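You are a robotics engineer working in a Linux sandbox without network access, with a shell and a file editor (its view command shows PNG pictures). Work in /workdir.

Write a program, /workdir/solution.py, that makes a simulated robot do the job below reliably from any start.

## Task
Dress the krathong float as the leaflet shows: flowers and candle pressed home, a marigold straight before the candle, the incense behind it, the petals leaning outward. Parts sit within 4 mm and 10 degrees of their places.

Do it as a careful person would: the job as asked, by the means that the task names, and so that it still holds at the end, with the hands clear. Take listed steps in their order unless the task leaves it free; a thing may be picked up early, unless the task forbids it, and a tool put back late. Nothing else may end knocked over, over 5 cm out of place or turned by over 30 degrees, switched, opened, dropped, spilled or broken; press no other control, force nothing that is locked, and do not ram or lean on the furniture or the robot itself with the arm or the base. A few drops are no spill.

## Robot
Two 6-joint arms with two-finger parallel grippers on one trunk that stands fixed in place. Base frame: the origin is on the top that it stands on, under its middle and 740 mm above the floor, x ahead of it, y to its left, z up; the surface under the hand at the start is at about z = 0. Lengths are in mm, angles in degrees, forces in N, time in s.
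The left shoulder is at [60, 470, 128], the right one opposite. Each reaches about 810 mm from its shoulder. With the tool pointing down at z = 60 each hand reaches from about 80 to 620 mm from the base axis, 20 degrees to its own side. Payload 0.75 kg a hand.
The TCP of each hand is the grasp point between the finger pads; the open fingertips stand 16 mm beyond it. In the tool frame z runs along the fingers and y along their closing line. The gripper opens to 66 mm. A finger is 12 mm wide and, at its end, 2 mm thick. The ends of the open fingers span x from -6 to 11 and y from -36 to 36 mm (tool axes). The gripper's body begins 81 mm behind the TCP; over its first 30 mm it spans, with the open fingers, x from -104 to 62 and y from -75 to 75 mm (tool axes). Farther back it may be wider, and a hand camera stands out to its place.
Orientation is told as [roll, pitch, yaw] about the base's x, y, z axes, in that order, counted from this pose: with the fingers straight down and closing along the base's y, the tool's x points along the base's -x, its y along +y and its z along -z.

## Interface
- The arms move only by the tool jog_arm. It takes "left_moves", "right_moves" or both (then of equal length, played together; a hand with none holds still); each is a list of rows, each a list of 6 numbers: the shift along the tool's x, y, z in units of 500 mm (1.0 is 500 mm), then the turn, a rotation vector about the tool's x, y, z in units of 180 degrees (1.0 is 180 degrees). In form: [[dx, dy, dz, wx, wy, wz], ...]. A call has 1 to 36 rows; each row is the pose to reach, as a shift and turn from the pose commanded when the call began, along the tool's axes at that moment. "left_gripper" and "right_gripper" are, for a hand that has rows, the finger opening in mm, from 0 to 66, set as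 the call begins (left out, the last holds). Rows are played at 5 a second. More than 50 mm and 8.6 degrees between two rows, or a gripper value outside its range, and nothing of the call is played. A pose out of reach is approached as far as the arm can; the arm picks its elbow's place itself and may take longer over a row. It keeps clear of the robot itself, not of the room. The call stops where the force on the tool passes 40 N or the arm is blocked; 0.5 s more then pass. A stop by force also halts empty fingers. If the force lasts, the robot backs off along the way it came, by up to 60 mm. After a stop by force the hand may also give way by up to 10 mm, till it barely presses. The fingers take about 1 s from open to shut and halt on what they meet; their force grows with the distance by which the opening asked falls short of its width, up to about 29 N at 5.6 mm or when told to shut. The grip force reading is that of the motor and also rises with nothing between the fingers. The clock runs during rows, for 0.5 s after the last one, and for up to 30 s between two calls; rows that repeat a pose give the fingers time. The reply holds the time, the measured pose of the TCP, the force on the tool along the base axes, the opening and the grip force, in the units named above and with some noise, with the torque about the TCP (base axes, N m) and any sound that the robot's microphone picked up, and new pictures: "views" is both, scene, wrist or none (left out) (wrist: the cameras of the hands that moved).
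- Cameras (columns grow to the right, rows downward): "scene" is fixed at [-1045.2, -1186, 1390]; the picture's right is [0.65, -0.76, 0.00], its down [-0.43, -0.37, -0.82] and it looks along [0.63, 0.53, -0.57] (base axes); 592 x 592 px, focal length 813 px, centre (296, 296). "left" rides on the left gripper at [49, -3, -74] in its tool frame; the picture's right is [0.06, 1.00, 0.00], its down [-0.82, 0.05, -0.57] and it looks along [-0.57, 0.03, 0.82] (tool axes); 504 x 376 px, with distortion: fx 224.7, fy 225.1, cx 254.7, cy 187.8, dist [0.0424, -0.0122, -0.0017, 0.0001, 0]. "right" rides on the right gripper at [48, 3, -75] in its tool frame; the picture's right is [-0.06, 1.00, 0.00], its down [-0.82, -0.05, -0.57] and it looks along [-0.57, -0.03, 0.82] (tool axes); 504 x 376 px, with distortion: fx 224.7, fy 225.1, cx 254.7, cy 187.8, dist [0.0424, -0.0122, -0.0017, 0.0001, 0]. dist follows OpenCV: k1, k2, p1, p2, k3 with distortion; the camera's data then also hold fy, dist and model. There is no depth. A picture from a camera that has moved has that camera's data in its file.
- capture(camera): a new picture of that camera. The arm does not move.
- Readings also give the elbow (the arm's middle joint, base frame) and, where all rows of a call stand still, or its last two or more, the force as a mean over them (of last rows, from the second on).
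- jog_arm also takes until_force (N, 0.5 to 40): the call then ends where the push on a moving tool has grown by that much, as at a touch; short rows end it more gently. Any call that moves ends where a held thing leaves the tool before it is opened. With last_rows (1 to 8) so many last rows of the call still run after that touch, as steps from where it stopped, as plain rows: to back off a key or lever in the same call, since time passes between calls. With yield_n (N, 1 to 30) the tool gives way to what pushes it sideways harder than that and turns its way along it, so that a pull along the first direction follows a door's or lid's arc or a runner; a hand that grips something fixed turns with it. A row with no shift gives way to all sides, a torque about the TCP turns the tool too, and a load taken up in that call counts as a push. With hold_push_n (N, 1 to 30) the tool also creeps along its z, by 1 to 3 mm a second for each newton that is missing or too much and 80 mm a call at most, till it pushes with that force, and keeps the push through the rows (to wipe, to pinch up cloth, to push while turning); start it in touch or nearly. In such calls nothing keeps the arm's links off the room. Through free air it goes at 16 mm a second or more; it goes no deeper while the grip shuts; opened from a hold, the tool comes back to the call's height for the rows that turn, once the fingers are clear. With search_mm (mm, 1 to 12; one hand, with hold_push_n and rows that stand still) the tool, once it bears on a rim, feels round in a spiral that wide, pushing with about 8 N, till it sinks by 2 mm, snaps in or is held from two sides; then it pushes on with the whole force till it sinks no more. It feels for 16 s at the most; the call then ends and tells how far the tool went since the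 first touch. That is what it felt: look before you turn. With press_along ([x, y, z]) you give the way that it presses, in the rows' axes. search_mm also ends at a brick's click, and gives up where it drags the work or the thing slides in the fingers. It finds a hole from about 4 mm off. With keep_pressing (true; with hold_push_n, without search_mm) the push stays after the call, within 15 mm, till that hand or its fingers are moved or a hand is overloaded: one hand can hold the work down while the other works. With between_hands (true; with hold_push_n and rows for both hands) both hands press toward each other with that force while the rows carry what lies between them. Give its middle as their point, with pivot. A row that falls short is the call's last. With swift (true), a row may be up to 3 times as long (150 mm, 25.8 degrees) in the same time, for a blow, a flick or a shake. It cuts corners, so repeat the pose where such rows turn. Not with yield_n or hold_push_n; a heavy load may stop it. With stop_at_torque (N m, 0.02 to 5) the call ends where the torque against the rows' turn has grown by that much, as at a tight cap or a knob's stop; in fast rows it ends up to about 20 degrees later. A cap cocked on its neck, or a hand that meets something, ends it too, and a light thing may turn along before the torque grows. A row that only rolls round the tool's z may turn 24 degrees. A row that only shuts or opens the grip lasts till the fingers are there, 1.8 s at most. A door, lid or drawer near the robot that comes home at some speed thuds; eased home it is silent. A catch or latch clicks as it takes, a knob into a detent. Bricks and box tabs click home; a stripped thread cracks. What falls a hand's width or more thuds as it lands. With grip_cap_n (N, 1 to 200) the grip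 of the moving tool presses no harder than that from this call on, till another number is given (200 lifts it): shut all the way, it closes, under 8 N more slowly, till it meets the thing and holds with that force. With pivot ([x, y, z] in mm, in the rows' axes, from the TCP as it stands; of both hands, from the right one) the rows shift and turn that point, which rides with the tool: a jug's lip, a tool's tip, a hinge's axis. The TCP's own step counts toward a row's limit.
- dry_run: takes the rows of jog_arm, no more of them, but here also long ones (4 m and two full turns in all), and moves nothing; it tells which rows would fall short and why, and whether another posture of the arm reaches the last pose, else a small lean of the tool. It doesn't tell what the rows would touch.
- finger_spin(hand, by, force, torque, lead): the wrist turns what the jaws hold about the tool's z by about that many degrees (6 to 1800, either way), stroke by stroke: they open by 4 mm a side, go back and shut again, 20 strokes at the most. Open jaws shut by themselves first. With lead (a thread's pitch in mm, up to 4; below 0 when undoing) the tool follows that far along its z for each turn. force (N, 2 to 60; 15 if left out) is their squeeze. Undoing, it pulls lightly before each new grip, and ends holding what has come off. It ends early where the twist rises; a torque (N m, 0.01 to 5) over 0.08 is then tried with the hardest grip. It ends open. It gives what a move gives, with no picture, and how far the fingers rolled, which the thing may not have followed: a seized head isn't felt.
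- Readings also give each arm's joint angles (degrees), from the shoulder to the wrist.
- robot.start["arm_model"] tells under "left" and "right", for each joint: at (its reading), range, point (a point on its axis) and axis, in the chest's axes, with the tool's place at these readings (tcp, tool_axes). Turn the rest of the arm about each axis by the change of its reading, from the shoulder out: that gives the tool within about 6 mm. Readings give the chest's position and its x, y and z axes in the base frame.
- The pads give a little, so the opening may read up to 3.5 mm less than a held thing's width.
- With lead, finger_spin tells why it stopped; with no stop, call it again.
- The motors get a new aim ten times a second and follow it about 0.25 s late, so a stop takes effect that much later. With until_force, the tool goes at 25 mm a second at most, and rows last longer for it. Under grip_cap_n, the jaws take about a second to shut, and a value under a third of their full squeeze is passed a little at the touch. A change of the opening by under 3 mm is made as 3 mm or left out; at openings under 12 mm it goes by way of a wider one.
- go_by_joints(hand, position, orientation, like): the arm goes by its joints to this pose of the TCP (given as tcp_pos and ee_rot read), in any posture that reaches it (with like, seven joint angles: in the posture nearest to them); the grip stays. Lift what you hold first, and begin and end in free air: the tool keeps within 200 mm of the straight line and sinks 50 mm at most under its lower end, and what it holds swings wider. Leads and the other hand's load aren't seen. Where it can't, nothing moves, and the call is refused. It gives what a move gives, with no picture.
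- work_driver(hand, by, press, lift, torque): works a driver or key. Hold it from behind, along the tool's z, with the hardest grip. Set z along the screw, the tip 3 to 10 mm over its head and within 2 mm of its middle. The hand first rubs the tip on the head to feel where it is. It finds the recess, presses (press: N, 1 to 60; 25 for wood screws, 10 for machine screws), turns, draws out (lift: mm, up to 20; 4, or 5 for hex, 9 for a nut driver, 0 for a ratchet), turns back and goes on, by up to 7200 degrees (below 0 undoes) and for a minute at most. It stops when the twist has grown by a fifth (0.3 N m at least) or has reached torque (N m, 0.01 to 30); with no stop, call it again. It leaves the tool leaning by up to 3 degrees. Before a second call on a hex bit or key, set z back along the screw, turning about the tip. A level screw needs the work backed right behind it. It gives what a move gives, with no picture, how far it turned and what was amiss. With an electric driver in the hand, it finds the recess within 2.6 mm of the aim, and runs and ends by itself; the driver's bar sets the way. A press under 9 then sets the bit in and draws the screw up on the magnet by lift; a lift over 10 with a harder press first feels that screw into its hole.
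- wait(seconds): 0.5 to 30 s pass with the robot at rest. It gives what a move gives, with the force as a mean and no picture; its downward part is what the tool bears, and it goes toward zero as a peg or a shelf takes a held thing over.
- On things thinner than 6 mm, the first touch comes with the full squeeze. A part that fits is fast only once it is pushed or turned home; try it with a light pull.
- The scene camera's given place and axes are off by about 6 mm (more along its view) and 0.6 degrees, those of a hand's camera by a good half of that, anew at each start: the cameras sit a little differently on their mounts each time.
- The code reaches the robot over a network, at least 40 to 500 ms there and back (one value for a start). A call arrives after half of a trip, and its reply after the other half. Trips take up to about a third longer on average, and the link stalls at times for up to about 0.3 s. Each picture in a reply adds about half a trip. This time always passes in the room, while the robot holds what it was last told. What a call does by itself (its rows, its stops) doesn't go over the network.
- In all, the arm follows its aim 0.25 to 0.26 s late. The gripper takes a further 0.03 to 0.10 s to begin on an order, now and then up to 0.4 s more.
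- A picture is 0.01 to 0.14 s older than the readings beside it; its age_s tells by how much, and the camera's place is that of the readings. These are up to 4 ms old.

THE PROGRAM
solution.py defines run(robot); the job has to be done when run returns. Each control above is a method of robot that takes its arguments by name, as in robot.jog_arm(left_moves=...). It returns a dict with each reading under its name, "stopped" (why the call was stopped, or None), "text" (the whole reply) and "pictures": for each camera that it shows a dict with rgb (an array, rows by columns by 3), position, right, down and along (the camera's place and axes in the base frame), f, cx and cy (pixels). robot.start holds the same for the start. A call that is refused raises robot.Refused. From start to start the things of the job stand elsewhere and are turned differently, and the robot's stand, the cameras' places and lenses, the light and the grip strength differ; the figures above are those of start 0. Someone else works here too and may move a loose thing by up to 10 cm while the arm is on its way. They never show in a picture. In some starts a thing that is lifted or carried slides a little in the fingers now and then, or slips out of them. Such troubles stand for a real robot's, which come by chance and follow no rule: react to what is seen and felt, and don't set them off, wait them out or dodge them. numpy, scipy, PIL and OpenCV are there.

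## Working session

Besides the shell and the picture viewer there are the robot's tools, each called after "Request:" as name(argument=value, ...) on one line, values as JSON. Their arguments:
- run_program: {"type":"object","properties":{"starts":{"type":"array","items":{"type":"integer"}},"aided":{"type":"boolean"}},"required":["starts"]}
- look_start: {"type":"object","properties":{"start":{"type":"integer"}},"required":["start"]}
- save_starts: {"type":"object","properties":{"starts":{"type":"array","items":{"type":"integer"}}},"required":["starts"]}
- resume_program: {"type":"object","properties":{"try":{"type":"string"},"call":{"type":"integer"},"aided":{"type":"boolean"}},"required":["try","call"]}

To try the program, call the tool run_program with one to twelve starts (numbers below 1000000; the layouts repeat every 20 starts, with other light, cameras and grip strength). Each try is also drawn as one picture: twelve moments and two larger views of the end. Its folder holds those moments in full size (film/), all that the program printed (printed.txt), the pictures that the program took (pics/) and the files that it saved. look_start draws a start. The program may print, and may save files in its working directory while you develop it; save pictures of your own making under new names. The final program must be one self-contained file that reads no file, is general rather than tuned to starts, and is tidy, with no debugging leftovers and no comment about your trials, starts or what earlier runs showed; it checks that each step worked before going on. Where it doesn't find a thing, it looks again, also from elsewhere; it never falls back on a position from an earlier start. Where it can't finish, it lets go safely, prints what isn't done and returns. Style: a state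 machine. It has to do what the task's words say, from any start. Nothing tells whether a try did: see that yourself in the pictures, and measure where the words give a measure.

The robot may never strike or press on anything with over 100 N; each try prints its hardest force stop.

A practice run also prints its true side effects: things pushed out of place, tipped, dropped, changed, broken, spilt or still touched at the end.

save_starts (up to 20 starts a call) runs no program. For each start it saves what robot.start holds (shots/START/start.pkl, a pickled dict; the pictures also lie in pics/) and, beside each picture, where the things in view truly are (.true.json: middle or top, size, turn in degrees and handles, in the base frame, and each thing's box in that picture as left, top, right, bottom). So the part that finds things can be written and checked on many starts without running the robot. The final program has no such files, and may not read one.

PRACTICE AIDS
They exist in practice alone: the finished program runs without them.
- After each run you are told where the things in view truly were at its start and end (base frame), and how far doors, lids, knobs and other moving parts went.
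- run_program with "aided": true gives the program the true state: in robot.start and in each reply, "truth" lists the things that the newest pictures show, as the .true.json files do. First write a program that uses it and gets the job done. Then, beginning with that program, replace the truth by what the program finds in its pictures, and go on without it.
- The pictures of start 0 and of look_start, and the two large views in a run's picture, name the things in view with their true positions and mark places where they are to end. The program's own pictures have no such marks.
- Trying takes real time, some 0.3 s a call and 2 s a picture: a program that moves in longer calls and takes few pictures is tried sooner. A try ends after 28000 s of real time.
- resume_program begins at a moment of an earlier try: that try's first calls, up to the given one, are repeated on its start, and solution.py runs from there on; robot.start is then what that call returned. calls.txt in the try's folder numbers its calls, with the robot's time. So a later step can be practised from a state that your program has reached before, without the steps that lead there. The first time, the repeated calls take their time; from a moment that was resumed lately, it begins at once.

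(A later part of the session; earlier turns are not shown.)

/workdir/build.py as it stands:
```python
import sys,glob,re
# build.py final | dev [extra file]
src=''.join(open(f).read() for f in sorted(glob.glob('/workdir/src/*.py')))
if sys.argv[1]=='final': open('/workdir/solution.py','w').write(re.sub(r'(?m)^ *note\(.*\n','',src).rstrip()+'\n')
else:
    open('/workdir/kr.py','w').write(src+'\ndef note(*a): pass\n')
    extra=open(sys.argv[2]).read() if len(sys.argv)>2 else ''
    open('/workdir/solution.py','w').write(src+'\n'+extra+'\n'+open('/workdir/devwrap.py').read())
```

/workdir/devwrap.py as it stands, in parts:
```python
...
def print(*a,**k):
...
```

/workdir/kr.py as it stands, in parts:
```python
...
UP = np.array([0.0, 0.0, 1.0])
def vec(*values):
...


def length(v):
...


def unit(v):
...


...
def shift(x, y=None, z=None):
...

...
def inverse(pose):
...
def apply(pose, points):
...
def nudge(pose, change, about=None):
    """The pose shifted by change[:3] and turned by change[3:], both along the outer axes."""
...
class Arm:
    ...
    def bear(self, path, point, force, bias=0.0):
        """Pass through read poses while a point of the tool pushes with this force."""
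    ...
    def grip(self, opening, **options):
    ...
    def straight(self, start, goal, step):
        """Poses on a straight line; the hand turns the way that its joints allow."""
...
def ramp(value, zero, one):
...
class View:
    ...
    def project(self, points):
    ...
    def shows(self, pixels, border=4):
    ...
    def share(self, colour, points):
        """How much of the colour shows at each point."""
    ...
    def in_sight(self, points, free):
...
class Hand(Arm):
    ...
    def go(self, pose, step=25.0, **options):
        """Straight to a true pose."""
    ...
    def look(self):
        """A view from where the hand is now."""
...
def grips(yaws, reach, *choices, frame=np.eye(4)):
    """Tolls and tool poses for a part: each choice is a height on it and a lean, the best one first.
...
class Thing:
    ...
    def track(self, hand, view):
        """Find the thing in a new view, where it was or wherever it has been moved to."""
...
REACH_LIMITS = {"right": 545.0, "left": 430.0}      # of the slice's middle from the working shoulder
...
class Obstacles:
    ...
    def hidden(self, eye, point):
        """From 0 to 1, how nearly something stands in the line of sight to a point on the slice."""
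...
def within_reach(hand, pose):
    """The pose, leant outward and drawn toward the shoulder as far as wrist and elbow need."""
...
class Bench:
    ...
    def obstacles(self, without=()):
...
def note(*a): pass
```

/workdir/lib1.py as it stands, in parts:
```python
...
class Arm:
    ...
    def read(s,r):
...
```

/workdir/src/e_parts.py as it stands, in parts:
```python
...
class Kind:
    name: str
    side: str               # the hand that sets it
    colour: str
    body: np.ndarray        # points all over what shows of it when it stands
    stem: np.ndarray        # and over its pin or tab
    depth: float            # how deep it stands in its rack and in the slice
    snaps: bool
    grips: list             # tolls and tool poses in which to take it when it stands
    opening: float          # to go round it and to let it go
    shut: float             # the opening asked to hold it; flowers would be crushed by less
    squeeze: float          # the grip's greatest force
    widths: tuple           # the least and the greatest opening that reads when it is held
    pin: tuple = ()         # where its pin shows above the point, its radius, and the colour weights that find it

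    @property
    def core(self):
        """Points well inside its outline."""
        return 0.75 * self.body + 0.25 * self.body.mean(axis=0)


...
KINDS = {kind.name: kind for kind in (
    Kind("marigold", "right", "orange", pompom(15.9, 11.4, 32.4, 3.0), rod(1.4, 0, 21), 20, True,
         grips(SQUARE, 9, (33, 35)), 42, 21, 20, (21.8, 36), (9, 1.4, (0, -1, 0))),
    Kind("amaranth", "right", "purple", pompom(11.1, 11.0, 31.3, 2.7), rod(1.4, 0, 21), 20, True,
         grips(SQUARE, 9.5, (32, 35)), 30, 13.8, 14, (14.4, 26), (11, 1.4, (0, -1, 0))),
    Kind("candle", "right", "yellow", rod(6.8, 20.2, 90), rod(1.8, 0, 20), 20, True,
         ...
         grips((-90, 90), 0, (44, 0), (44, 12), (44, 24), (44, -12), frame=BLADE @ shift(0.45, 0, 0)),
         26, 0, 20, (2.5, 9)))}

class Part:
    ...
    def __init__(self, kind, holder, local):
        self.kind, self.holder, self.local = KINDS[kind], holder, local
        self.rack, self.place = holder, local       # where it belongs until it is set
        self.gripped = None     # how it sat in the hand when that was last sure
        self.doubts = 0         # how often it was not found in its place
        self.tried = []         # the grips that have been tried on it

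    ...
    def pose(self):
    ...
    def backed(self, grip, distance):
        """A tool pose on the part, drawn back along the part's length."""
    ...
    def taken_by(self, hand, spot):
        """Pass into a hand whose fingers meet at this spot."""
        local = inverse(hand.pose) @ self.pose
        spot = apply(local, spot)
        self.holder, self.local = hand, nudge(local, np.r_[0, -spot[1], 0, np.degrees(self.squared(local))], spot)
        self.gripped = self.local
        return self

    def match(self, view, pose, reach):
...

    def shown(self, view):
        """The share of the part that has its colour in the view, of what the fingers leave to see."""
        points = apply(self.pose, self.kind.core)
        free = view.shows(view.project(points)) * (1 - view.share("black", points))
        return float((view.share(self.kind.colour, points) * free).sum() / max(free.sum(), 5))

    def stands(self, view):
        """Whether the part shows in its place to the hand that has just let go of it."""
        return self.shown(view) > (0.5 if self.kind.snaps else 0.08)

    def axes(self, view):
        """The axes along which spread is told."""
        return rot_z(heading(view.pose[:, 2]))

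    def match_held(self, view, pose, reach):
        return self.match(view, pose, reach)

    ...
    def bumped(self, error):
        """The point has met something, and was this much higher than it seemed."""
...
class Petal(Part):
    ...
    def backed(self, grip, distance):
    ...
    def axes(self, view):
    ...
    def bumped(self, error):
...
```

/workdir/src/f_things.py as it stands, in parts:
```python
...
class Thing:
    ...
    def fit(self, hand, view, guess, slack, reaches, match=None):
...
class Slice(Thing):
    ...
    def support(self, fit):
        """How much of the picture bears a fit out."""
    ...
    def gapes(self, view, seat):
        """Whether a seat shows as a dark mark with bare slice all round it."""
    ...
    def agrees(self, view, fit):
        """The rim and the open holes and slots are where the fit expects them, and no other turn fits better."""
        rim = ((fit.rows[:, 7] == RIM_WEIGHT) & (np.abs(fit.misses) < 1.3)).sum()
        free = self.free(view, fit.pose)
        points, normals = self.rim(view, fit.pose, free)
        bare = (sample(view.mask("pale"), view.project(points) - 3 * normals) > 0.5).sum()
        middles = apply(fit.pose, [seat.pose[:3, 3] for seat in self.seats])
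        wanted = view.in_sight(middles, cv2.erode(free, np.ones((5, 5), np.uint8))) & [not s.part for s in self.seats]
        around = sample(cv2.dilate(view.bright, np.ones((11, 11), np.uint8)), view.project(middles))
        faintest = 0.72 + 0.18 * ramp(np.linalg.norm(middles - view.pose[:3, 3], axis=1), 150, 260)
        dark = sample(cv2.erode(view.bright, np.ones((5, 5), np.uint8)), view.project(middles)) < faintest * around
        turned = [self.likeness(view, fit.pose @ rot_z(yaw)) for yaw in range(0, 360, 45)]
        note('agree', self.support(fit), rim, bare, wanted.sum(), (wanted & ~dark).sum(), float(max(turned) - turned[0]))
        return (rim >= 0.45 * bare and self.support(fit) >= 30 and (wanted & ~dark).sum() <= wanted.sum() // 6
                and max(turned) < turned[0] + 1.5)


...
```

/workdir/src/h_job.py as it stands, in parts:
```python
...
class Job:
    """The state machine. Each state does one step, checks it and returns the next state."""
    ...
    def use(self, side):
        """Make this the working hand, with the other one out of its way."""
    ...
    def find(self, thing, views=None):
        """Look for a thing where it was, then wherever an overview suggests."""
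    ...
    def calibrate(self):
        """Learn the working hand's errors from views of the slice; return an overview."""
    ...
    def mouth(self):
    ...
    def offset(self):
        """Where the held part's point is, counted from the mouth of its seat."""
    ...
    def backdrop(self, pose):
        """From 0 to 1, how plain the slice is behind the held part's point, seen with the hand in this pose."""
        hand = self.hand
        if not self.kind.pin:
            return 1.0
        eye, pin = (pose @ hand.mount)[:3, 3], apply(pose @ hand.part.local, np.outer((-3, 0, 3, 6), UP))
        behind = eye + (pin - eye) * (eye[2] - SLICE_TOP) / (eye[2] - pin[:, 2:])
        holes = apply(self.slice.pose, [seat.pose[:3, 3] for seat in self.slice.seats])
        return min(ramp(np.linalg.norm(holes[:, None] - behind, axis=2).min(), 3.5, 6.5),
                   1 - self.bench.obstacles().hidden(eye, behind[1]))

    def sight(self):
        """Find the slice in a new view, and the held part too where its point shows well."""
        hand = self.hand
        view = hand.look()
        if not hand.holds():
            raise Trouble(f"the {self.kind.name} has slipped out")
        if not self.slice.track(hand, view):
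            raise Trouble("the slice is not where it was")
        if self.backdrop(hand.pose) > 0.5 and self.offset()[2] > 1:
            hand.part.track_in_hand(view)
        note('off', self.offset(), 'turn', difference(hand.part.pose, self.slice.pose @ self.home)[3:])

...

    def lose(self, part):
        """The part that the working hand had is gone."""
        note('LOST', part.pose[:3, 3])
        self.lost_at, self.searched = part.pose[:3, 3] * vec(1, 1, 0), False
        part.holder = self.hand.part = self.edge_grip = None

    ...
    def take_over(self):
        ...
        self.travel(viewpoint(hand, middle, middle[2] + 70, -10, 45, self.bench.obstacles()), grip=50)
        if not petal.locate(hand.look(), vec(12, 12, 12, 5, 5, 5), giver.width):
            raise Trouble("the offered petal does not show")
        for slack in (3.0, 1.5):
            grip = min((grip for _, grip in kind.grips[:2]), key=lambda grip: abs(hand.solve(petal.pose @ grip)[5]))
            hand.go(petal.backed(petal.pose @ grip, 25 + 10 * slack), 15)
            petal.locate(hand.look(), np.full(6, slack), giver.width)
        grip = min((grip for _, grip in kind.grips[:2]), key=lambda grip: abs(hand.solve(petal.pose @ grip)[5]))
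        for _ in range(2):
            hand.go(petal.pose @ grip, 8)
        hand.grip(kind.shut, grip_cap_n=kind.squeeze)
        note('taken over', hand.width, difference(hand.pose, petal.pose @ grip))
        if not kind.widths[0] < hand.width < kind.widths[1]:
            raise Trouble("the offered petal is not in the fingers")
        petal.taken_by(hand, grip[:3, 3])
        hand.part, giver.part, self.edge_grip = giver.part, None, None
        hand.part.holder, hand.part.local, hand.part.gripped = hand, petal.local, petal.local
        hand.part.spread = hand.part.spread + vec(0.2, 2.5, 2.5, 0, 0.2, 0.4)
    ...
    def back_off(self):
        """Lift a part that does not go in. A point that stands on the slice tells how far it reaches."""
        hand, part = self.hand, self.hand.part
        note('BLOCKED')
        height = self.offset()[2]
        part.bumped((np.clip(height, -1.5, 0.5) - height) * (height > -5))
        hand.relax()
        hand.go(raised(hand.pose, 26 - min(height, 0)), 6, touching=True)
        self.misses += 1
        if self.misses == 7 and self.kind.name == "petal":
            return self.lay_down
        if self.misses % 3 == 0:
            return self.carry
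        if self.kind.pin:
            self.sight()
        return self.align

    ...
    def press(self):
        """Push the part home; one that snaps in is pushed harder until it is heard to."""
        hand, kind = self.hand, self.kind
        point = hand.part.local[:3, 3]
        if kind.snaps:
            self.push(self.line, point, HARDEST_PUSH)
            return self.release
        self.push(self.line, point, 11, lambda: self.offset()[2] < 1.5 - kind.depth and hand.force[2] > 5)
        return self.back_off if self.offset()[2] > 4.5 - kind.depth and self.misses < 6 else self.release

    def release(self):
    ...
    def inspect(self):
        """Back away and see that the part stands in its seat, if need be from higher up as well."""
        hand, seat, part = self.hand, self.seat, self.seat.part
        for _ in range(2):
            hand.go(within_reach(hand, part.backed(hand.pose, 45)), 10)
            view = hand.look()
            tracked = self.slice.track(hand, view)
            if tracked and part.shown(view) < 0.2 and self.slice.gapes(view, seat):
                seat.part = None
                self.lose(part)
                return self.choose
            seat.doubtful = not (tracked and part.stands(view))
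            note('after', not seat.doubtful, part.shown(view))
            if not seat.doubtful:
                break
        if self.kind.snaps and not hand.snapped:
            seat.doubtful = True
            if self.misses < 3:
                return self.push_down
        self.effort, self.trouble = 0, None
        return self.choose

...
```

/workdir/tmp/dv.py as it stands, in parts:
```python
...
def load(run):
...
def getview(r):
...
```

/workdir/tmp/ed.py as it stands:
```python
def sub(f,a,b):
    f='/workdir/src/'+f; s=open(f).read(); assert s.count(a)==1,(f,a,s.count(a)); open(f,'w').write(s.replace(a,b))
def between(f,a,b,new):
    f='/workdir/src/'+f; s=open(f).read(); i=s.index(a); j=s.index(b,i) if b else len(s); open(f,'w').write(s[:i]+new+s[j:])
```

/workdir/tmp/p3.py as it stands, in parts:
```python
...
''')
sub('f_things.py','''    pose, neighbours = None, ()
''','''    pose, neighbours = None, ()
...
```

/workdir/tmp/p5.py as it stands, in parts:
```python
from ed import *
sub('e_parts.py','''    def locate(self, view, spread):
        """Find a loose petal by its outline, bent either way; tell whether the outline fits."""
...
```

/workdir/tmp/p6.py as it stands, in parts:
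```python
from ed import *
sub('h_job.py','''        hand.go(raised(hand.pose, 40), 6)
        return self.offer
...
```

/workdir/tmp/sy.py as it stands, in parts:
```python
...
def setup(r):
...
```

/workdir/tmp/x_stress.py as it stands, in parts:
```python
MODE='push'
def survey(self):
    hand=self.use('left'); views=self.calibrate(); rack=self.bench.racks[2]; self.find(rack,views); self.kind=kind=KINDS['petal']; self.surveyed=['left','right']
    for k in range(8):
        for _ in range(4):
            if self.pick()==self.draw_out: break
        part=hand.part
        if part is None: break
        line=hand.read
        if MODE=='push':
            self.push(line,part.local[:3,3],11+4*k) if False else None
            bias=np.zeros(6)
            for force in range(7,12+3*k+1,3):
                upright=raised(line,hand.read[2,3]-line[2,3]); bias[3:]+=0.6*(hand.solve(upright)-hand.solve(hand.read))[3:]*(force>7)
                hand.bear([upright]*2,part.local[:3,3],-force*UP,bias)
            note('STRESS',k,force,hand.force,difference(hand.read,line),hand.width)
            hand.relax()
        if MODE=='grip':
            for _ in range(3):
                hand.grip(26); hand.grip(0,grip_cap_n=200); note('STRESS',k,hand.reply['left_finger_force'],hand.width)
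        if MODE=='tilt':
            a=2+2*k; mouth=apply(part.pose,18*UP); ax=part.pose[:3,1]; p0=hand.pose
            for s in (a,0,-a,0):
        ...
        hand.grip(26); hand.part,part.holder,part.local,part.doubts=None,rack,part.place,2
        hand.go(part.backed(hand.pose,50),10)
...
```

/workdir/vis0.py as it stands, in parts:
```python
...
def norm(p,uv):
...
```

Request:
run_program(starts=[70], aided=true)

```text
start 70: the program ran to its end; ended at 210 s after 129 calls; force stops 0; side effects: krathong petal broken; picture: runs/039_start70/film.png
truly, at the start (base frame, mm): banana trunk slice middle [222.0, -13.0, 18.0], turned 89.0 degrees; folded leaf petal middle [328.0, 276.0, 50.0], turned -99.0 degrees; folded leaf petal middle [314.0, 187.0, 50.0], turned -99.0 degrees; folded leaf petal middle [385.0, 268.0, 50.0], turned -99.0 degrees; folded leaf petal middle [372.0, 179.0, 50.0], turned -99.0 degrees; folded leaf petal middle [442.0, 259.0, 50.0], turned -99.0 degrees; folded leaf petal middle [429.0, 170.0, 50.0], turned -99.0 degrees; folded leaf petal middle [500.0, 250.0, 50.0], turned -99.0 degrees; folded leaf petal middle [486.0, 161.0, 50.0], turned -99.0 degrees; incense stick middle [368.0, -369.0, 74.0], turned -63.0 degrees; incense stick middle [413.0, -346.0, 74.0], turned -63.0 degrees; incense stick middle [458.0, -323.0, 74.0], turned -63.0 degrees; marigold flower middle [282.0, -180.0, 28.0], turned -79.0 degrees; globe amaranth flower middle [293.0, -234.0, 27.0], turned -79.0 degrees; marigold flower middle [336.0, -170.0, 28.0], turned -79.0 degrees; globe amaranth flower middle [347.0, -223.0, 27.0], turned -79.0 degrees
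truly, at the end (base frame, mm): banana trunk slice middle [222.0, -13.0, 18.0], turned 89.0 degrees; folded leaf petal middle [311.0, 282.0, 50.0], turned -101.0 degrees; folded leaf petal middle [294.0, 196.0, 50.0], turned -101.0 degrees; folded leaf petal middle [368.0, 272.0, 50.0], turned -101.0 degrees; folded leaf petal middle [351.0, 185.0, 50.0], turned -101.0 degrees; folded leaf petal middle [425.0, 261.0, 50.0], turned -101.0 degrees; folded leaf petal middle [408.0, 174.0, 50.0], turned -101.0 degrees; folded leaf petal middle [466.0, 164.0, 50.0], turned -100.0 degrees; incense stick middle [368.0, -369.0, 74.0], turned -63.0 degrees; incense stick middle [413.0, -346.0, 74.0], turned -63.0 degrees; incense stick middle [458.0, -323.0, 74.0], turned -63.0 degrees; marigold flower middle [282.0, -180.0, 28.0], turned -79.0 degrees; marigold flower middle [336.0, -170.0, 28.0], turned -79.0 degrees; globe amaranth flower middle [347.0, -223.0, 27.0], turned -79.0 degrees; marigold flower middle [390.0, -159.0, 28.0], turned -79.0 degrees; globe amaranth flower middle [400.0, -213.0, 27.0], turned -79.0 degrees
[129] Not done: 3 x incense not set in the slice.
[129] Not done: 8 x petal not set in the slice.
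```

```bash
cd /workdir; grep "STRESS\|TROUBLE" runs/039*/notes.txt | cut -c1-150
```

```text
[27] STRESS 0 10 [-0.7  0.6 11.3] [-1.3 -0.1 -0.8 -0.1  0.6  0.3] 4.8
[38] STRESS 1 13 [-1.1  0.8 14.7] [ 0.  -0.5 -2.  -0.2  0.6  0.3] 4.8
[50] STRESS 2 16 [-2.2  1.3 16.6] [-0.3 -0.1 -3.4 -0.3  0.6  0.6] 4.8
[63] STRESS 3 19 [-0.3 -0.1 17.6] [-2.   0.4 -5.3 -0.3  0.8  0.5] 4.8
[77] STRESS 4 22 [ 3.  -2.6 17.3] [  1.1  -0.3 -18.8   0.    0.6   0.6] 4.8
[92] STRESS 5 25 [ 3.8 -3.6 18.9] [  3.4  -2.3 -22.   -0.6   0.2   0.5] 4.8
[109] STRESS 6 28 [ 3.8 -1.3 17. ] [  0.8   0.  -16.9   0.1   0.6   0.6] 4.8
[126] STRESS 7 31 [ 0.6  0.3 36.3] [  1.5   0.7 -24.4  -0.1   0.3   0.6] 4.5
```

```bash
cd /workdir; sed -i "s/^MODE='push'/MODE='grip'/" tmp/x_stress.py; python build.py dev tmp/x_stress.py
```

```text
(no output)
```

Request:
run_program(starts=[70], aided=true)

```text
start 70: the program ran to its end; ended at 228 s after 127 calls; force stops 0; side effects: krathong petal broken; krathong petal broken; krathong petal broken; krathong petal broken; krathong petal broken; krathong petal broken; picture: runs/040_start70/film.png
truly, at the start (base frame, mm): banana trunk slice middle [222.0, -13.0, 18.0], turned 89.0 degrees; folded leaf petal middle [328.0, 276.0, 50.0], turned -99.0 degrees; folded leaf petal middle [314.0, 187.0, 50.0], turned -99.0 degrees; folded leaf petal middle [385.0, 268.0, 50.0], turned -99.0 degrees; folded leaf petal middle [372.0, 179.0, 50.0], turned -99.0 degrees; folded leaf petal middle [442.0, 259.0, 50.0], turned -99.0 degrees; folded leaf petal middle [429.0, 170.0, 50.0], turned -99.0 degrees; folded leaf petal middle [500.0, 250.0, 50.0], turned -99.0 degrees; folded leaf petal middle [486.0, 161.0, 50.0], turned -99.0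 degrees; incense stick middle [368.0, -369.0, 74.0], turned -63.0 degrees; incense stick middle [413.0, -346.0, 74.0], turned -63.0 degrees; incense stick middle [458.0, -323.0, 74.0], turned -63.0 degrees; marigold flower middle [282.0, -180.0, 28.0], turned -79.0 degrees; globe amaranth flower middle [293.0, -234.0, 27.0], turned -79.0 degrees; marigold flower middle [336.0, -170.0, 28.0], turned -79.0 degrees; globe amaranth flower middle [347.0, -223.0, 27.0], turned -79.0 degrees
truly, at the end (base frame, mm): banana trunk slice middle [222.0, -13.0, 18.0], turned 89.0 degrees; folded leaf petal middle [323.0, 277.0, 50.0], turned -99.0 degrees; folded leaf petal middle [310.0, 189.0, 50.0], turned -99.0 degrees; folded leaf petal middle [380.0, 269.0, 50.0], turned -99.0 degrees; folded leaf petal middle [367.0, 181.0, 50.0], turned -99.0 degrees; folded leaf petal middle [438.0, 259.0, 50.0], turned -99.0 degrees; folded leaf petal middle [424.0, 171.0, 50.0], turned -99.0 degrees; folded leaf petal middle [495.0, 250.0, 50.0], turned -99.0 degrees; folded leaf petal middle [481.0, 161.0, 50.0], turned -99.0 degrees; incense stick middle [368.0, -369.0, 74.0], turned -63.0 degrees; incense stick middle [413.0, -346.0, 74.0], turned -63.0 degrees; incense stick middle [458.0, -323.0, 74.0], turned -63.0 degrees; marigold flower middle [282.0, -180.0, 28.0], turned -79.0 degrees; marigold flower middle [336.0, -170.0, 28.0], turned -79.0 degrees; globe amaranth flower middle [347.0, -223.0, 27.0], turned -79.0 degrees; marigold flower middle [390.0, -159.0, 28.0], turned -79.0 degrees
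[127] Not done: 3 x incense not set in the slice.
[127] Not done: 8 x petal not set in the slice.
```

```bash
cd /workdir; grep "STRESS\|TROUBLE" runs/040*/notes.txt | cut -c1-150 | awk 'NR%3==0'
```

```text
[31] STRESS 0 32.9 3.3
[44] STRESS 1 33.4 3.0
[57] STRESS 2 33.5 3.3
[71] STRESS 3 33.3 3.0
[84] STRESS 4 33.4 3.3
[97] STRESS 5 33.0 3.3
[111] STRESS 6 33.1 3.3
[125] STRESS 7 32.5 3.3
```

```bash
cd /workdir; python - <<'EOF'
s=open('tmp/x_stress.py').read()
s=s.replace("MODE='grip'","MODE='set'\nKINDS['petal'].shut=2.0").replace("        if MODE=='tilt':","""        if MODE=='set':
            out=[(round(hand.reply['left_finger_force']),hand.width)]
            for w,cap in ((1.5,200),(2,200),(2.5,200),(3,200),(2,20),(2,20),(2,20)):
                hand.grip(26); hand.grip(w,grip_cap_n=cap); out.append((round(hand.reply['left_finger_force']),hand.width))
            note('STRESS',k,out)
        if MODE=='tilt':""")
open('tmp/x_stress.py','w').write(s)
EOF
python build.py dev tmp/x_stress.py; python - <<'EOF'
import sys; sys.path.insert(0,'/workdir/tmp')
from dv import *
# grip strength per start: finger force when holding incense (cap 28) and petal widths
for d in sorted(glob.glob('/workdir/runs/03[678]*')):
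    L=pickle.load(open(d+'/log.pkl','rb')); I=[];P=[]
    for r in L:
        if r['tag']=='grip<pick':
            k=r['kw']
            if k.get('grip_cap_n')==28: I.append((r['right_finger_force'],r['right_width']))
            if 'left_moves' in k: P.append((r['left_finger_force'],r['left_width']))
    print(d[-7:],np.mean(I,0),np.mean(P,0) if P else '',end=' | ')
EOF
```

```text
_start0 [28.7  3.7] [15.8  5.1] | start10 [31.4  3.8] [17.3  4.9] | start14 [32.6  3.6] [18.5  4.7] | start15 [33.1  3.8] [18.2  4.9] | start18 [32.8  3.7] [18.4  4.7] | start19 [31.9  3.9] [17.6  5. ] | start14 [32.7  3.7] [18.5  4.8] | start15 [33.2  3.8] [18.   4.9] | start41 [32.9  3.7] [18.5  4.8] | start42 [28.   3.7] [15.  5.] | start43 [31.3  3.9] [18.8  4.7] | start44 [33.   3.6] [18.2  4.8] | start60 [26.6  3.8]  | start61 [32.8  3.6] [18.3  4.8] | start62 [33.   3.6] [18.3  5. ] | start63 [28.7  3.9] [15.5  5. ] | start64 [30.6  3.5] [18.   4.7] | start65 [32.6  3.7] [18.   4.9] | start66 [30.8  3.4] [18.   4.9] | start67 [31.5  3.7] [18.2  4.8] | start68 [29.3  3.8] [18.  5.] | start69 [30.8  3.7] [18.1  4.8] | start70 [32.6  3.7] [18.   4.8] | start71 [32.9  3.6] [18.4  4.7] | 
```

Request:
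run_program(starts=[70], aided=true)

```text
start 70: the program ran to its end; ended at 361 s after 190 calls; force stops 0; side effects: none; picture: runs/041_start70/film.png
truly, at the start (base frame, mm): banana trunk slice middle [222.0, -13.0, 18.0], turned 89.0 degrees; folded leaf petal middle [328.0, 276.0, 50.0], turned -99.0 degrees; folded leaf petal middle [314.0, 187.0, 50.0], turned -99.0 degrees; folded leaf petal middle [385.0, 268.0, 50.0], turned -99.0 degrees; folded leaf petal middle [372.0, 179.0, 50.0], turned -99.0 degrees; folded leaf petal middle [442.0, 259.0, 50.0], turned -99.0 degrees; folded leaf petal middle [429.0, 170.0, 50.0], turned -99.0 degrees; folded leaf petal middle [500.0, 250.0, 50.0], turned -99.0 degrees; folded leaf petal middle [486.0, 161.0, 50.0], turned -99.0 degrees; incense stick middle [368.0, -369.0, 74.0], turned -63.0 degrees; incense stick middle [413.0, -346.0, 74.0], turned -63.0 degrees; incense stick middle [458.0, -323.0, 74.0], turned -63.0 degrees; marigold flower middle [282.0, -180.0, 28.0], turned -79.0 degrees; globe amaranth flower middle [293.0, -234.0, 27.0], turned -79.0 degrees; marigold flower middle [336.0, -170.0, 28.0], turned -79.0 degrees; globe amaranth flower middle [347.0, -223.0, 27.0], turned -79.0 degrees
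truly, at the end (base frame, mm): banana trunk slice middle [222.0, -13.0, 18.0], turned 89.0 degrees; folded leaf petal middle [322.0, 278.0, 50.0], turned -100.0 degrees; folded leaf petal middle [306.0, 190.0, 50.0], turned -100.0 degrees; folded leaf petal middle [379.0, 270.0, 50.0], turned -100.0 degrees; folded leaf petal middle [364.0, 182.0, 50.0], turned -100.0 degrees; folded leaf petal middle [436.0, 258.0, 50.0], turned -100.0 degrees; folded leaf petal middle [421.0, 171.0, 50.0], turned -100.0 degrees; folded leaf petal middle [493.0, 250.0, 50.0], turned -100.0 degrees; folded leaf petal middle [478.0, 161.0, 50.0], turned -100.0 degrees; incense stick middle [368.0, -369.0, 74.0], turned -63.0 degrees; incense stick middle [413.0, -346.0, 74.0], turned -63.0 degrees; incense stick middle [458.0, -323.0, 74.0], turned -63.0 degrees; marigold flower middle [282.0, -180.0, 28.0], turned -79.0 degrees; marigold flower middle [336.0, -170.0, 28.0], turned -79.0 degrees; globe amaranth flower middle [347.0, -223.0, 27.0], turned -79.0 degrees; marigold flower middle [390.0, -159.0, 28.0], turned -79.0 degrees
[190] Not done: 3 x incense not set in the slice.
[190] Not done: 8 x petal not set in the slice.
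```

```bash
cd /workdir; grep "STRESS\|TROUBLE" runs/041*/notes.txt | cut -c1-150
```

```text
[39] STRESS 0 [(14, 5.1), (16, 4.8), (16, 4.8), (14, 5.1), (10, 5.4), (14, 5.1), (15, 4.8), (14, 5.1)]
[60] STRESS 1 [(15, 5.1), (17, 4.8), (16, 4.8), (13, 4.8), (10, 5.1), (15, 4.8), (14, 4.8), (14, 4.8)]
[81] STRESS 2 [(17, 4.8), (17, 4.8), (16, 4.8), (14, 5.1), (11, 5.4), (14, 5.1), (15, 5.1), (15, 5.1)]
[102] STRESS 3 [(15, 5.1), (18, 4.8), (16, 4.8), (14, 5.1), (10, 5.4), (16, 4.8), (13, 4.8), (16, 4.8)]
[123] STRESS 4 [(17, 4.8), (16, 4.8), (17, 4.8), (14, 5.1), (10, 5.4), (15, 5.1), (14, 5.1), (15, 4.8)]
[144] STRESS 5 [(14, 5.1), (18, 4.8), (17, 4.8), (14, 5.1), (11, 5.4), (16, 4.8), (14, 4.8), (13, 4.8)]
[166] STRESS 6 [(16, 4.8), (16, 4.8), (13, 4.8), (14, 4.8), (10, 5.1), (15, 4.8), (13, 4.8), (15, 4.8)]
[188] STRESS 7 [(15, 5.1), (17, 4.8), (17, 4.8), (14, 5.1), (12, 5.1), (15, 5.1), (17, 4.8), (13, 4.8)]
```

```bash
cd /workdir/tmp; python - <<'EOF'
from ed import *
sub('e_parts.py','26, 0, 20, (2.5, 9))','26, 1.5, 20, (3, 9))')
sub('e_parts.py','''    shut: float             # the opening asked to hold it; flowers would be crushed by less''','''    shut: float             # the opening asked to hold it; flowers and petals would be crushed by less''')
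EOF
awk -F'[][]' '$2>=503 && $2<=508' ../runs/038_start71/notes.txt | cut -c1-130; for k in incense petal; do cat ../runs/03[678]*/notes.txt | awk -v k=$k '/pick cost/{c=$2} /\] after/{if(c==k)print $4}' | sort -n | head -24 | tr '\n' ' '; echo; done; python ov.py 038_start71 2 1.2 - 506 508
```

```text
[504] == inspect
[506] agree 93.5 11 27 1 0 0.0
[506] agree 89.5 11 27 1 0 0.0
[506] after False 0.34
[508] agree 77.5 8 20 0 0 0.0
[508] agree 80.5 8 20 0 0 0.0
[508] after False 0.35
[508] == choose
[508] == pick
[508] petal pick cost 0.0 [315.7 358.4   8. ] [-25.7 -16.1 140.7   3.1  42.2  78.8] 61.18
0.14 0.15 0.16 0.18 0.2 0.21 0.22 0.22 0.23 0.23 0.25 0.27 0.28 0.28 0.28 0.28 0.29 0.32 0.33 0.36 0.38 0.4 0.41 0.44 
0.21 0.25 0.26 0.26 0.26 0.27 0.27 0.28 0.28 0.29 0.3 0.31 0.31 0.31 0.32 0.32 0.33 0.33 0.33 0.33 0.33 0.34 0.34 0.34 
(451, 1210, 3)
```

View /workdir/tmp/a.jpg

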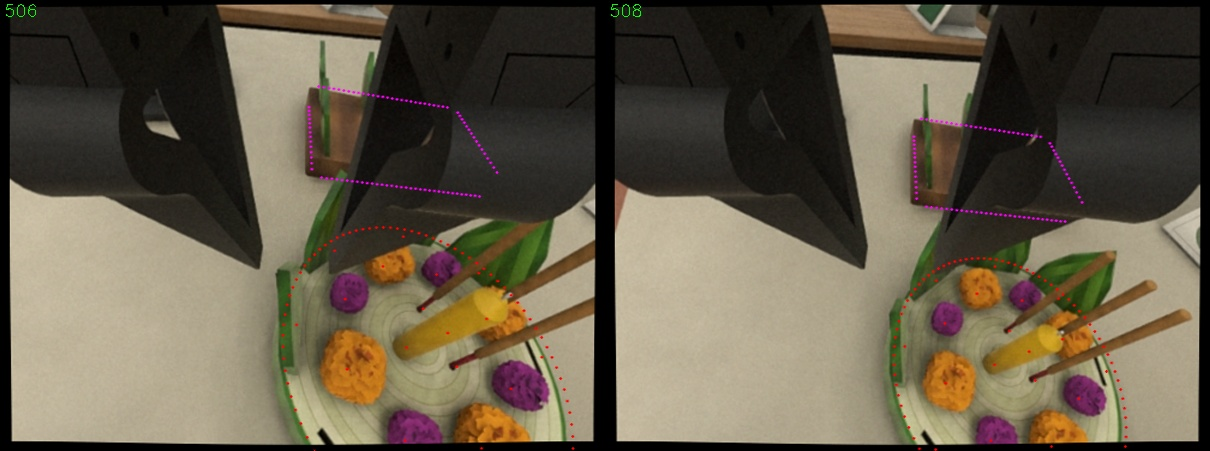

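```bash
cd /workdir/tmp; python - <<'EOF'
from ed import *
between('e_parts.py','    def shown(self, view):','    def axes(self, view):','''    def shown(self, view):
        """The share of the part that has its colour in the view, of what the fingers leave to see.

        A part that does not snap in may lean a little in its seat.
        """
        leans = [0.0] if self.kind.snaps else np.linspace(-4.5, 4.5, 7)
        points = np.array([apply(nudge(self.pose, vec(0, 0, 0, x, y, 0), apply(self.pose, 10 * UP)), self.kind.core)
                           for x in leans for y in leans])
        free = view.shows(view.project(points)) * (1 - view.share("black", points))
        return float(((view.share(self.kind.colour, points) * free).sum(axis=1) / np.maximum(free.sum(axis=1), 5)).max())

    def stands(self, view):
        """Whether the part shows in its place to the hand that has just let go of it."""
        return self.shown(view) > 0.4

''')
sub('f_things.py','''        return (rim >= 0.45 * bare and self.support(fit) >= 30 and (wanted & ~dark).sum() <= wanted.sum() // 6
                and max(turned) < turned[0] + 1.5)
''','''        return (rim >= (0.25 if turned[0] > 4 else 0.45) * bare and self.support(fit) >= 30
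                and (wanted & ~dark).sum() <= wanted.sum() // 6 and max(turned) < turned[0] + 1.5)
''')
EOF
cd ..; python build.py dev; cd tmp; cat > st.py <<'EOF'
from sy import *
R={}
for d in sorted(glob.glob('/workdir/runs/03[78]*')):
    L=pickle.load(open(d+'/log.pkl','rb'))
    for i,r in enumerate(L):
        if r['tag']!='inspect' or 'view' not in r: continue
        v,h,S=setup(r); s=S.seats[r['seat']] if len(S.seats)==len(r['filled']) else None
        if s is None or s.kind not in('incense','petal') or not s.part: continue
        f=S.fit(h,v,S.pose,3.0,(6,3,2)); S.pose=f.pose
        R.setdefault(s.kind,[]).append((s.part.shown(v),S.gapes(v,s),int(d[-2:]),i+1))
        for e in S.seats:
            if e.kind==s.kind and not e.part and v.in_sight((S.pose@e.pose)[:3,3][None],S.free(v,S.pose))[0]:
                R.setdefault('no '+s.kind,[]).append(((Petal if e.kind=='petal' else Part)(e.kind,S,e.home).shown(v),S.gapes(v,e),int(d[-2:]),i+1))
for k,A in R.items():
    A=np.array(A,float); print(k,len(A),np.percentile(A[:,0],[0,2,10,50,90,100]).round(2).tolist(),'gapes',A[:,1].mean().round(2),[(round(a,2),int(c),int(e)) for a,b,c,e in A[A[:,0].argsort()[:3]].tolist()])
EOF
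python st.py
```

```text
incense 52 [0.59, 0.73, 0.88, 0.96, 0.99, 1.0] gapes 0.19 [(0.59, 15, 360), (0.72, 69, 578), (0.81, 71, 323)]
petal 136 [0.25, 0.7, 0.77, 0.91, 1.0, 1.0] gapes 0.0 [(0.25, 44, 538), (0.68, 71, 506), (0.69, 67, 534)]
no petal 108 [0.0, 0.0, 0.01, 0.1, 0.19, 0.5] gapes 0.72 [(0.0, 64, 498), (0.0, 64, 544), (0.0, 71, 506)]
no incense 14 [0.0, 0.0, 0.01, 0.06, 0.52, 0.79] gapes 1.0 [(0.0, 64, 324), (0.0, 63, 304), (0.02, 44, 315)]
```

```bash
cd /workdir/tmp; awk -F'[][]' '$2>=530 && $2<=541' ../runs/037_start44/notes.txt | grep -v "creep\|probe\|==" | cut -c1-130; python ov.py 037_start44 2 1.2 - 530 538
```

```text
[530] sunk -7.95 [-0.5  0.3  2.4] 4.8
[531] sunk -11.05 [-1.2 -0.3  3.1] 4.8
[532] sunk -18.0 [-1.1 -1.1  3.1] 4.8
[533] press 7 [  1.1   2.6 -16.8   1.   -0.6  -1. ] [-4.5  1.9  4.5] False -20.63
[534] press 11 [  2.3   2.4 -17.5   1.1  -0.9  -1. ] [-2.8  1.  13.6] False -21.34
[538] agree 46 15 36 3 0 0 0
[538] agree 177 21 21 8 0 0 0
[538] slice [258.5 131.7] -36.5 trim [0.1 0.1 0.1] n 200 doubt [0.87, 1.15, 0.77, 0.29, 0.25, 0.54]
[538] beyond 0.0
[538] after True 0.44
[538] petal pick cost 0.0 [298.1 321.8   8. ] [-42.3 -11.3 136.   15.3  49.2  21.6] 61.18
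[540] agree 73 73 0 114 125
[540] petal rack [258.6 353.3] 16.9 trim [0.5 0.2 0.2] n 114 doubt [0.66, 0.69, 0.26, 0.34, 0.27, 0.19]
[540] moved [ 2.3 -2.9  0.  -0.   0.   0.2] shown 0.99
(451, 1210, 3)
```

View /workdir/tmp/a.jpg

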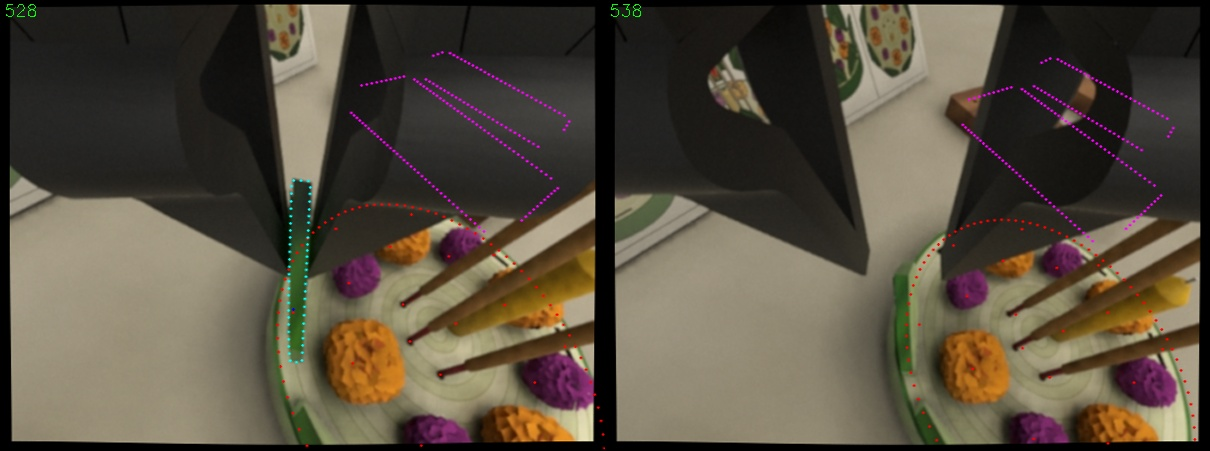

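```bash
cd /workdir/tmp; python - <<'EOF'
from dv import *
L=load('038_start69'); r=L[348]; v=getview(r); v.pose=r['mount']
for h,l in ((88,28),(88,32),(88,35),(84,32),(106,22),(106,26),(106,30),(131,14),(131,20),(131,24)):
    g=grips([0],3,(h,l))[0][1]; print(h,l,v.project(inverse(g)[:3,3]),inverse(g)[:3,3],apply(inverse(g),vec(0,0,140)))
EOF
cat ../runs/03[678]*/notes.txt | grep "incense pick cost" | awk '{print $NF}' | sort | uniq -c; cat fake.py | head -50
```

```text
88 28 [254.7  43.4] [42.3  0.  80.7] [-23.4   0.  -42.9]
88 32 [254.1  32.4] [47.6  0.  77.6] [-26.6   0.  -41.1]
88 35 [253.7  23.9] [51.5  0.  75.1] [-28.8   0.  -39.6]
84 32 [254.4  37.1] [45.5  0.  74.2] [-28.7   0.  -44.5]
106 22 [254.7  44.7] [ 40.7   0.  101.3] [-11.7   0.  -28.5]
106 26 [254.1  32.4] [47.5  0.  98.3] [-13.9   0.  -27.6]
106 30 [253.5  19.4] [54.   0.  94.8] [-16.    0.  -26.4]
131 14 [255.3  54.6] [ 32.7   0.  130.1] [-1.2  0.  -5.7]
131 20 [254.3  34.7] [ 45.8   0.  126.1] [-2.1  0.  -5.5]
131 24 [253.6  20.3] [ 54.3   0.  122.7] [-2.7  0.  -5.2]
     71 91.12
# planner check without pictures: python fake.py [starts]
from dv import *
import kr,time,itertools,traceback
T=pickle.load(open('/workdir/tmp/truth.pkl','rb'))
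def layout(s):
    out={}
    t=[x for x in T[s] if 'slice' in x['name']][0]; out['slice']=flat(*t['centre'][:2],t['yaw'])
    for R,names in zip(make_racks(),(('marigold','amaranth'),('incense',),('petal',))):
        ts=[(n,x) for x in T[s] for n in names if n in x['name'] and x['tilt']<20]
        if not ts: out[R.name]=out['flower rack']@shift(30,-150,0); continue
        yaw=np.median([x['yaw'] for n,x in ts])+90; best=None
        for p in R.parts:
            if p.kind.name!=ts[0][0]: continue
            c=vec(0,0,42) if p.kind.name!='petal' else vec(7,0,42)
            F=flat(0,0,yaw); F[:2,3]=np.array(ts[0][1]['centre'][:2])-apply(F@p.local,c)[:2]
            e=sum(min(length(apply(F@q.local,c)[:2]-x['centre'][:2]) for q in R.parts if q.kind.name==n) for n,x in ts)+abs(F[0,3]-330)*.01
            if best is None or e<best[0]: best=(e,F)
        out[R.name]=best[1]
    return out
class Robot:
    class Refused(Exception): pass
    def __init__(s,n): s.start=pickle.load(open(f'/workdir/shots/{n}/start.pkl','rb')); s.rep=dict(s.start); s.rows=0; s.calls=0; s.pics=0
    def jog_arm(s,**kw):
        side='left' if 'left_moves' in kw else 'right'; h=s.job.hands[side]; r=np.array(kw[side+'_moves'][-1]); s.rows+=len(kw[side+'_moves'])+3; s.calls+=1
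        P=h.command@shift(r[:3]*500)@rot(r[3:]*180); fr=sys._getframe(1); names=[]
        while fr: names.append(fr.f_code.co_name); fr=fr.f_back
        q=h.joints
        for r in np.array(kw[side+'_moves']): d=h.solve(h.command@shift(r[:3]*500)@rot(r[3:]*180))-q; q=q+np.sign(d)*np.maximum(np.abs(d)-PLAY,0)
        if 'bear' in names: q=h.solve(sys._getframe(names.index('bear')+1).f_locals['path'][-1])
        P=h.forward(q); R=dict(s.rep); R[side+'_tcp_pos']=P[:3,3]; R[side+'_ee_rot']=Rotation.from_matrix((P@rot_y(180))[:3,:3]).as_euler('xyz',degrees=True)
        R[side+'_joint angles']=np.insert(q*h.signs,2,0); R['stopped']=None; R['text']='heard: snap' if 'press' in names and 'bear' in names else ''
        g=kw.get(side+'_gripper')
        if g is not None: R[side+'_width']=g if not('pick' in names and 'grip' in names) else np.mean(s.job.kind.widths)
        s.rep=R; return R
class V:
    def __init__(s,h): s.read=h.read; s.pose=h.pose@h.mount; h.robot.pics+=1
    def paint(s,w): pass
def one(n,verbose):
    lay=layout(n%20); rb=Robot(n%20); job=rb.job=Job(rb); log=[]
    if n>=20:
        g=np.random.default_rng(n); lay['slice']=lay['slice']@rot_z(g.uniform(0,360))
        for h in job.hands.values(): h.offsets=g.normal(size=6)*vec(.7,.8,.8,3,2,4)
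        d=shift(*g.normal(size=2)*10,0); lay={k:d@v for k,v in lay.items()}
    kr.note=lambda *a: log.append(a)
    Hand.look=lambda h: V(h); Hand.find_fingers=Hand.calibrate=lambda *a: None; kr.table_colour=lambda v:1
    def track(t,h,v,*a):
        if t.pose is None: t.pose=lay[t.name]
        return True
    Thing.track=track; Thing.candidates=lambda t,v:[lay[t.name]]
    Part.track_in_hand=lambda *a,**k: True; Part.shown=lambda *a:1.; Part.stands=Petal.stands=lambda *a:True; Level.candidates=lambda *a:[]; Rack.rise=lambda *a:0
```

```bash
cd /workdir/tmp; python - <<'EOF'
from ed import *
sub('e_parts.py','''        self.gripped = None     # how it sat in the hand when that was last sure
''','''        self.taken = self.gripped = None        # how it sat in the hand at first, and when that was last sure
''')
sub('e_parts.py','''        self.gripped = self.local
        return self
''','''        self.taken = self.gripped = self.local
        return self
''')
between('h_job.py','''        holes = apply(self.slice.pose, [seat.pose[:3, 3] for seat in self.slice.seats])
''','''    def sight(self):''','''        like_pin = [seat for seat in self.slice.seats if seat.part or self.kind.name != "incense"]
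        holes = apply(self.slice.pose, np.reshape([seat.pose[:3, 3] for seat in like_pin], (-1, 3)))
        return min(ramp(np.linalg.norm(holes[:, None] - behind, axis=2).min(initial=99), 3.5, 6.5),
                   1 - self.bench.obstacles().hidden(eye, behind[1]))

''')
sub('h_job.py','self.offset()[2] > 1:\n            hand.part.track','self.offset()[2] > 1.8:\n            hand.part.track')
sub('h_job.py','''        part.bumped((np.clip(height, -1.5, 0.5) - height) * (height > -5))
''','''        part.bumped((np.clip(height, -1.5, 0.5) - height) * (height > -5))
        if self.kind.name == "incense" and height > -5:
            self.swing_back()
''')
sub('h_job.py','''    def lose(self, part):''','''    def swing_back(self):
        """A stick that stands on the slice swivels in the fingers with every miss; undo that once it has added up."""
        hand, part = self.hand, self.hand.part
        ahead = unit(hand.pose[:3, 0] * vec(1, 1, 0))
        swing = ahead @ (self.mouth() - (hand.pose @ part.taken)[:3, 3])
        note('swing', float(swing))
        if abs(swing) > 7:
            hand.bear(hand.straight(hand.read, shift(ahead * swing) @ hand.read, 4), part.local[:3, 3], -4 * UP)
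            part.local = part.gripped = part.taken

    def lose(self, part):''')
sub('h_job.py','''        return self.back_off if self.offset()[2] > 4.5 - kind.depth and self.misses < 6 else self.release
''','''        short = self.offset()[2] + kind.depth
        return self.back_off if short > 4.5 and self.misses < 6 or kind.pin and short < -8 else self.release
''')
between('h_job.py','''        for _ in range(2):
            hand.go(within_reach(hand, part.backed(hand.pose, 45)), 10)''','''        if self.kind.snaps and not hand.snapped:
            seat.doubtful''','''        gaping = []
        for _ in range(2):
            hand.go(within_reach(hand, part.backed(hand.pose, 45)), 10)
            view = hand.look()
            tracked = self.slice.track(hand, view)
            seat.doubtful = not (tracked and part.stands(view))
            note('after', not seat.doubtful, part.shown(view))
            if not seat.doubtful:
                break
            gaping.append(tracked and part.shown(view) < 0.3 and self.slice.gapes(view, seat))
        if seat.doubtful and any(gaping):
            seat.part = None
            self.lose(part)
            return self.choose
''')
EOF
cd /workdir; cat > tmp/x_miss.py <<'EOF'
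_choose=Job.choose
def choose(self):
    if not hasattr(self,'cut'):
        self.cut=1
        for k in ('marigold','amaranth','candle','petal'): KINDS.pop(k+'_',None)
        self.slice.all=self.slice.seats
    if all(s.part for s in self.slice.seats if s.kind=='incense'): return self.finish
    self.kind=KINDS['incense']
    if length((self.slice.pose[:3, 3] - self.hand.shoulder)[:2]) > REACH_LIMITS['right'] and not self.drags: return self.draw_slice
    return self.pick
Job.choose=choose
AIM_OFF=(4,)*5+(0,0,0.5,0.9,0,1.2,1.4,0,1.7,2.0,0.7,2.4)
def survey(self):
    self.use('left'); self.use('right'); views=self.calibrate()
    for rack in self.bench.racks[:2]: self.find(rack,views)
    self.surveyed=['left','right']; return self.choose
Job.survey=survey
EOF
python build.py dev tmp/x_miss.py
```

```text
(no output)
```

Request:
run_program(starts=[69,60], aided=true)

```text
start 69: the program ran to its end; ended at 385 s after 262 calls; force stops 0; side effects: none; picture: runs/042_start69/film.png
truly, at the start (base frame, mm): banana trunk slice middle [207.0, 30.0, 18.0], turned 23.0 degrees; folded leaf petal middle [203.0, 334.0, 50.0], turned -101.0 degrees; folded leaf petal middle [186.0, 245.0, 50.0], turned -101.0 degrees; folded leaf petal middle [260.0, 323.0, 50.0], turned -101.0 degrees; folded leaf petal middle [243.0, 234.0, 50.0], turned -101.0 degrees; folded leaf petal middle [317.0, 312.0, 50.0], turned -101.0 degrees; folded leaf petal middle [300.0, 224.0, 50.0], turned -101.0 degrees; folded leaf petal middle [374.0, 302.0, 50.0], turned -101.0 degrees; folded leaf petal middle [357.0, 213.0, 50.0], turned -101.0 degrees; incense stick middle [201.0, -312.0, 74.0], turned -91.0 degrees; incense stick middle [251.0, -313.0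, 74.0], turned -91.0 degrees; incense stick middle [301.0, -313.0, 74.0], turned -91.0 degrees; marigold flower middle [179.0, -183.0, 28.0], turned -74.0 degrees; globe amaranth flower middle [194.0, -236.0, 27.0], turned -74.0 degrees; marigold flower middle [232.0, -168.0, 28.0], turned -74.0 degrees; globe amaranth flower middle [247.0, -221.0, 27.0], turned -74.0 degrees
truly, at the end (base frame, mm): banana trunk slice middle [207.0, 30.0, 18.0], turned 23.0 degrees; folded leaf petal middle [203.0, 334.0, 50.0], turned -101.0 degrees; folded leaf petal middle [186.0, 245.0, 50.0], turned -101.0 degrees; folded leaf petal middle [260.0, 323.0, 50.0], turned -101.0 degrees; folded leaf petal middle [243.0, 234.0, 50.0], turned -101.0 degrees; folded leaf petal middle [317.0, 312.0, 50.0], turned -101.0 degrees; folded leaf petal middle [300.0, 224.0, 50.0], turned -101.0 degrees; folded leaf petal middle [374.0, 302.0, 50.0], turned -101.0 degrees; folded leaf petal middle [357.0, 213.0, 50.0], turned -101.0 degrees; incense stick middle [182.0, 35.0, 84.0], turned 126.0 degrees; incense stick middle [200.0, 50.0, 84.0], turned 102.0 degrees; incense stick middle [220.0, 48.0, 84.0], turned 158.0 degrees; marigold flower middle [179.0, -183.0, 28.0], turned -74.0 degrees; globe amaranth flower middle [194.0, -236.0, 27.0], turned -74.0 degrees; marigold flower middle [232.0, -168.0, 28.0], turned -74.0 degrees; globe amaranth flower middle [247.0, -221.0, 27.0], turned -74.0 degrees
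[262] Not done: 1 x candle not set in the slice.
[262] Not done: 8 x petal not set in the slice.

start 60: the program ran to its end; ended at 45 s after 24 calls; force stops 0; side effects: none; picture: runs/042_start60/film.png
truly, at the start (base frame, mm): banana trunk slice middle [354.0, 21.0, 18.0], turned -28.0 degrees; folded leaf petal middle [256.0, 346.0, 28.0], turned 93.0 degrees; folded leaf petal middle [244.0, 240.0, 50.0], turned -90.0 degrees; folded leaf petal middle [302.0, 330.0, 50.0], turned -90.0 degrees; folded leaf petal middle [302.0, 240.0, 50.0], turned -90.0 degrees; folded leaf petal middle [360.0, 330.0, 50.0], turned -90.0 degrees; folded leaf petal middle [360.0, 240.0, 50.0], turned -90.0 degrees; folded leaf petal middle [418.0, 330.0, 50.0], turned -90.0 degrees; folded leaf petal middle [418.0, 240.0, 50.0], turned -90.0 degrees; incense stick middle [360.0, -359.0, 74.0], turned -61.0 degrees; incense stick middle [403.0, -335.0, 74.0], turned -61.0 degrees; incense stick middle [447.0, -311.0, 74.0], turned -61.0 degrees; marigold flower middle [241.0, -152.0, 28.0], turned -98.0 degrees; globe amaranth flower middle [233.0, -207.0, 27.0], turned -98.0 degrees; marigold flower middle [296.0, -161.0, 28.0], turned -98.0 degrees; globe amaranth flower middle [288.0, -215.0, 27.0], turned -98.0 degrees
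truly, at the end (base frame, mm): banana trunk slice middle [354.0, 21.0, 18.0], turned -28.0 degrees; folded leaf petal middle [256.0, 346.0, 28.0], turned 93.0 degrees; folded leaf petal middle [302.0, 330.0, 50.0], turned -90.0 degrees; folded leaf petal middle [302.0, 240.0, 50.0], turned -90.0 degrees; folded leaf petal middle [360.0, 330.0, 50.0], turned -90.0 degrees; folded leaf petal middle [360.0, 240.0, 50.0], turned -90.0 degrees; folded leaf petal middle [418.0, 330.0, 50.0], turned -90.0 degrees; folded leaf petal middle [418.0, 240.0, 50.0], turned -90.0 degrees; incense stick middle [360.0, -359.0, 74.0], turned -61.0 degrees; incense stick middle [403.0, -335.0, 74.0], turned -61.0 degrees; incense stick middle [447.0, -311.0, 74.0], turned -61.0 degrees; marigold flower middle [241.0, -152.0, 28.0], turned -98.0 degrees; globe amaranth flower middle [233.0, -207.0, 27.0], turned -98.0 degrees; marigold flower middle [296.0, -161.0, 28.0], turned -98.0 degrees; globe amaranth flower middle [288.0, -215.0, 27.0], turned -98.0 degrees; marigold flower middle [350.0, -169.0, 28.0], turned -98.0 degrees
TypeError: 'NoneType' object is not subscriptable
```

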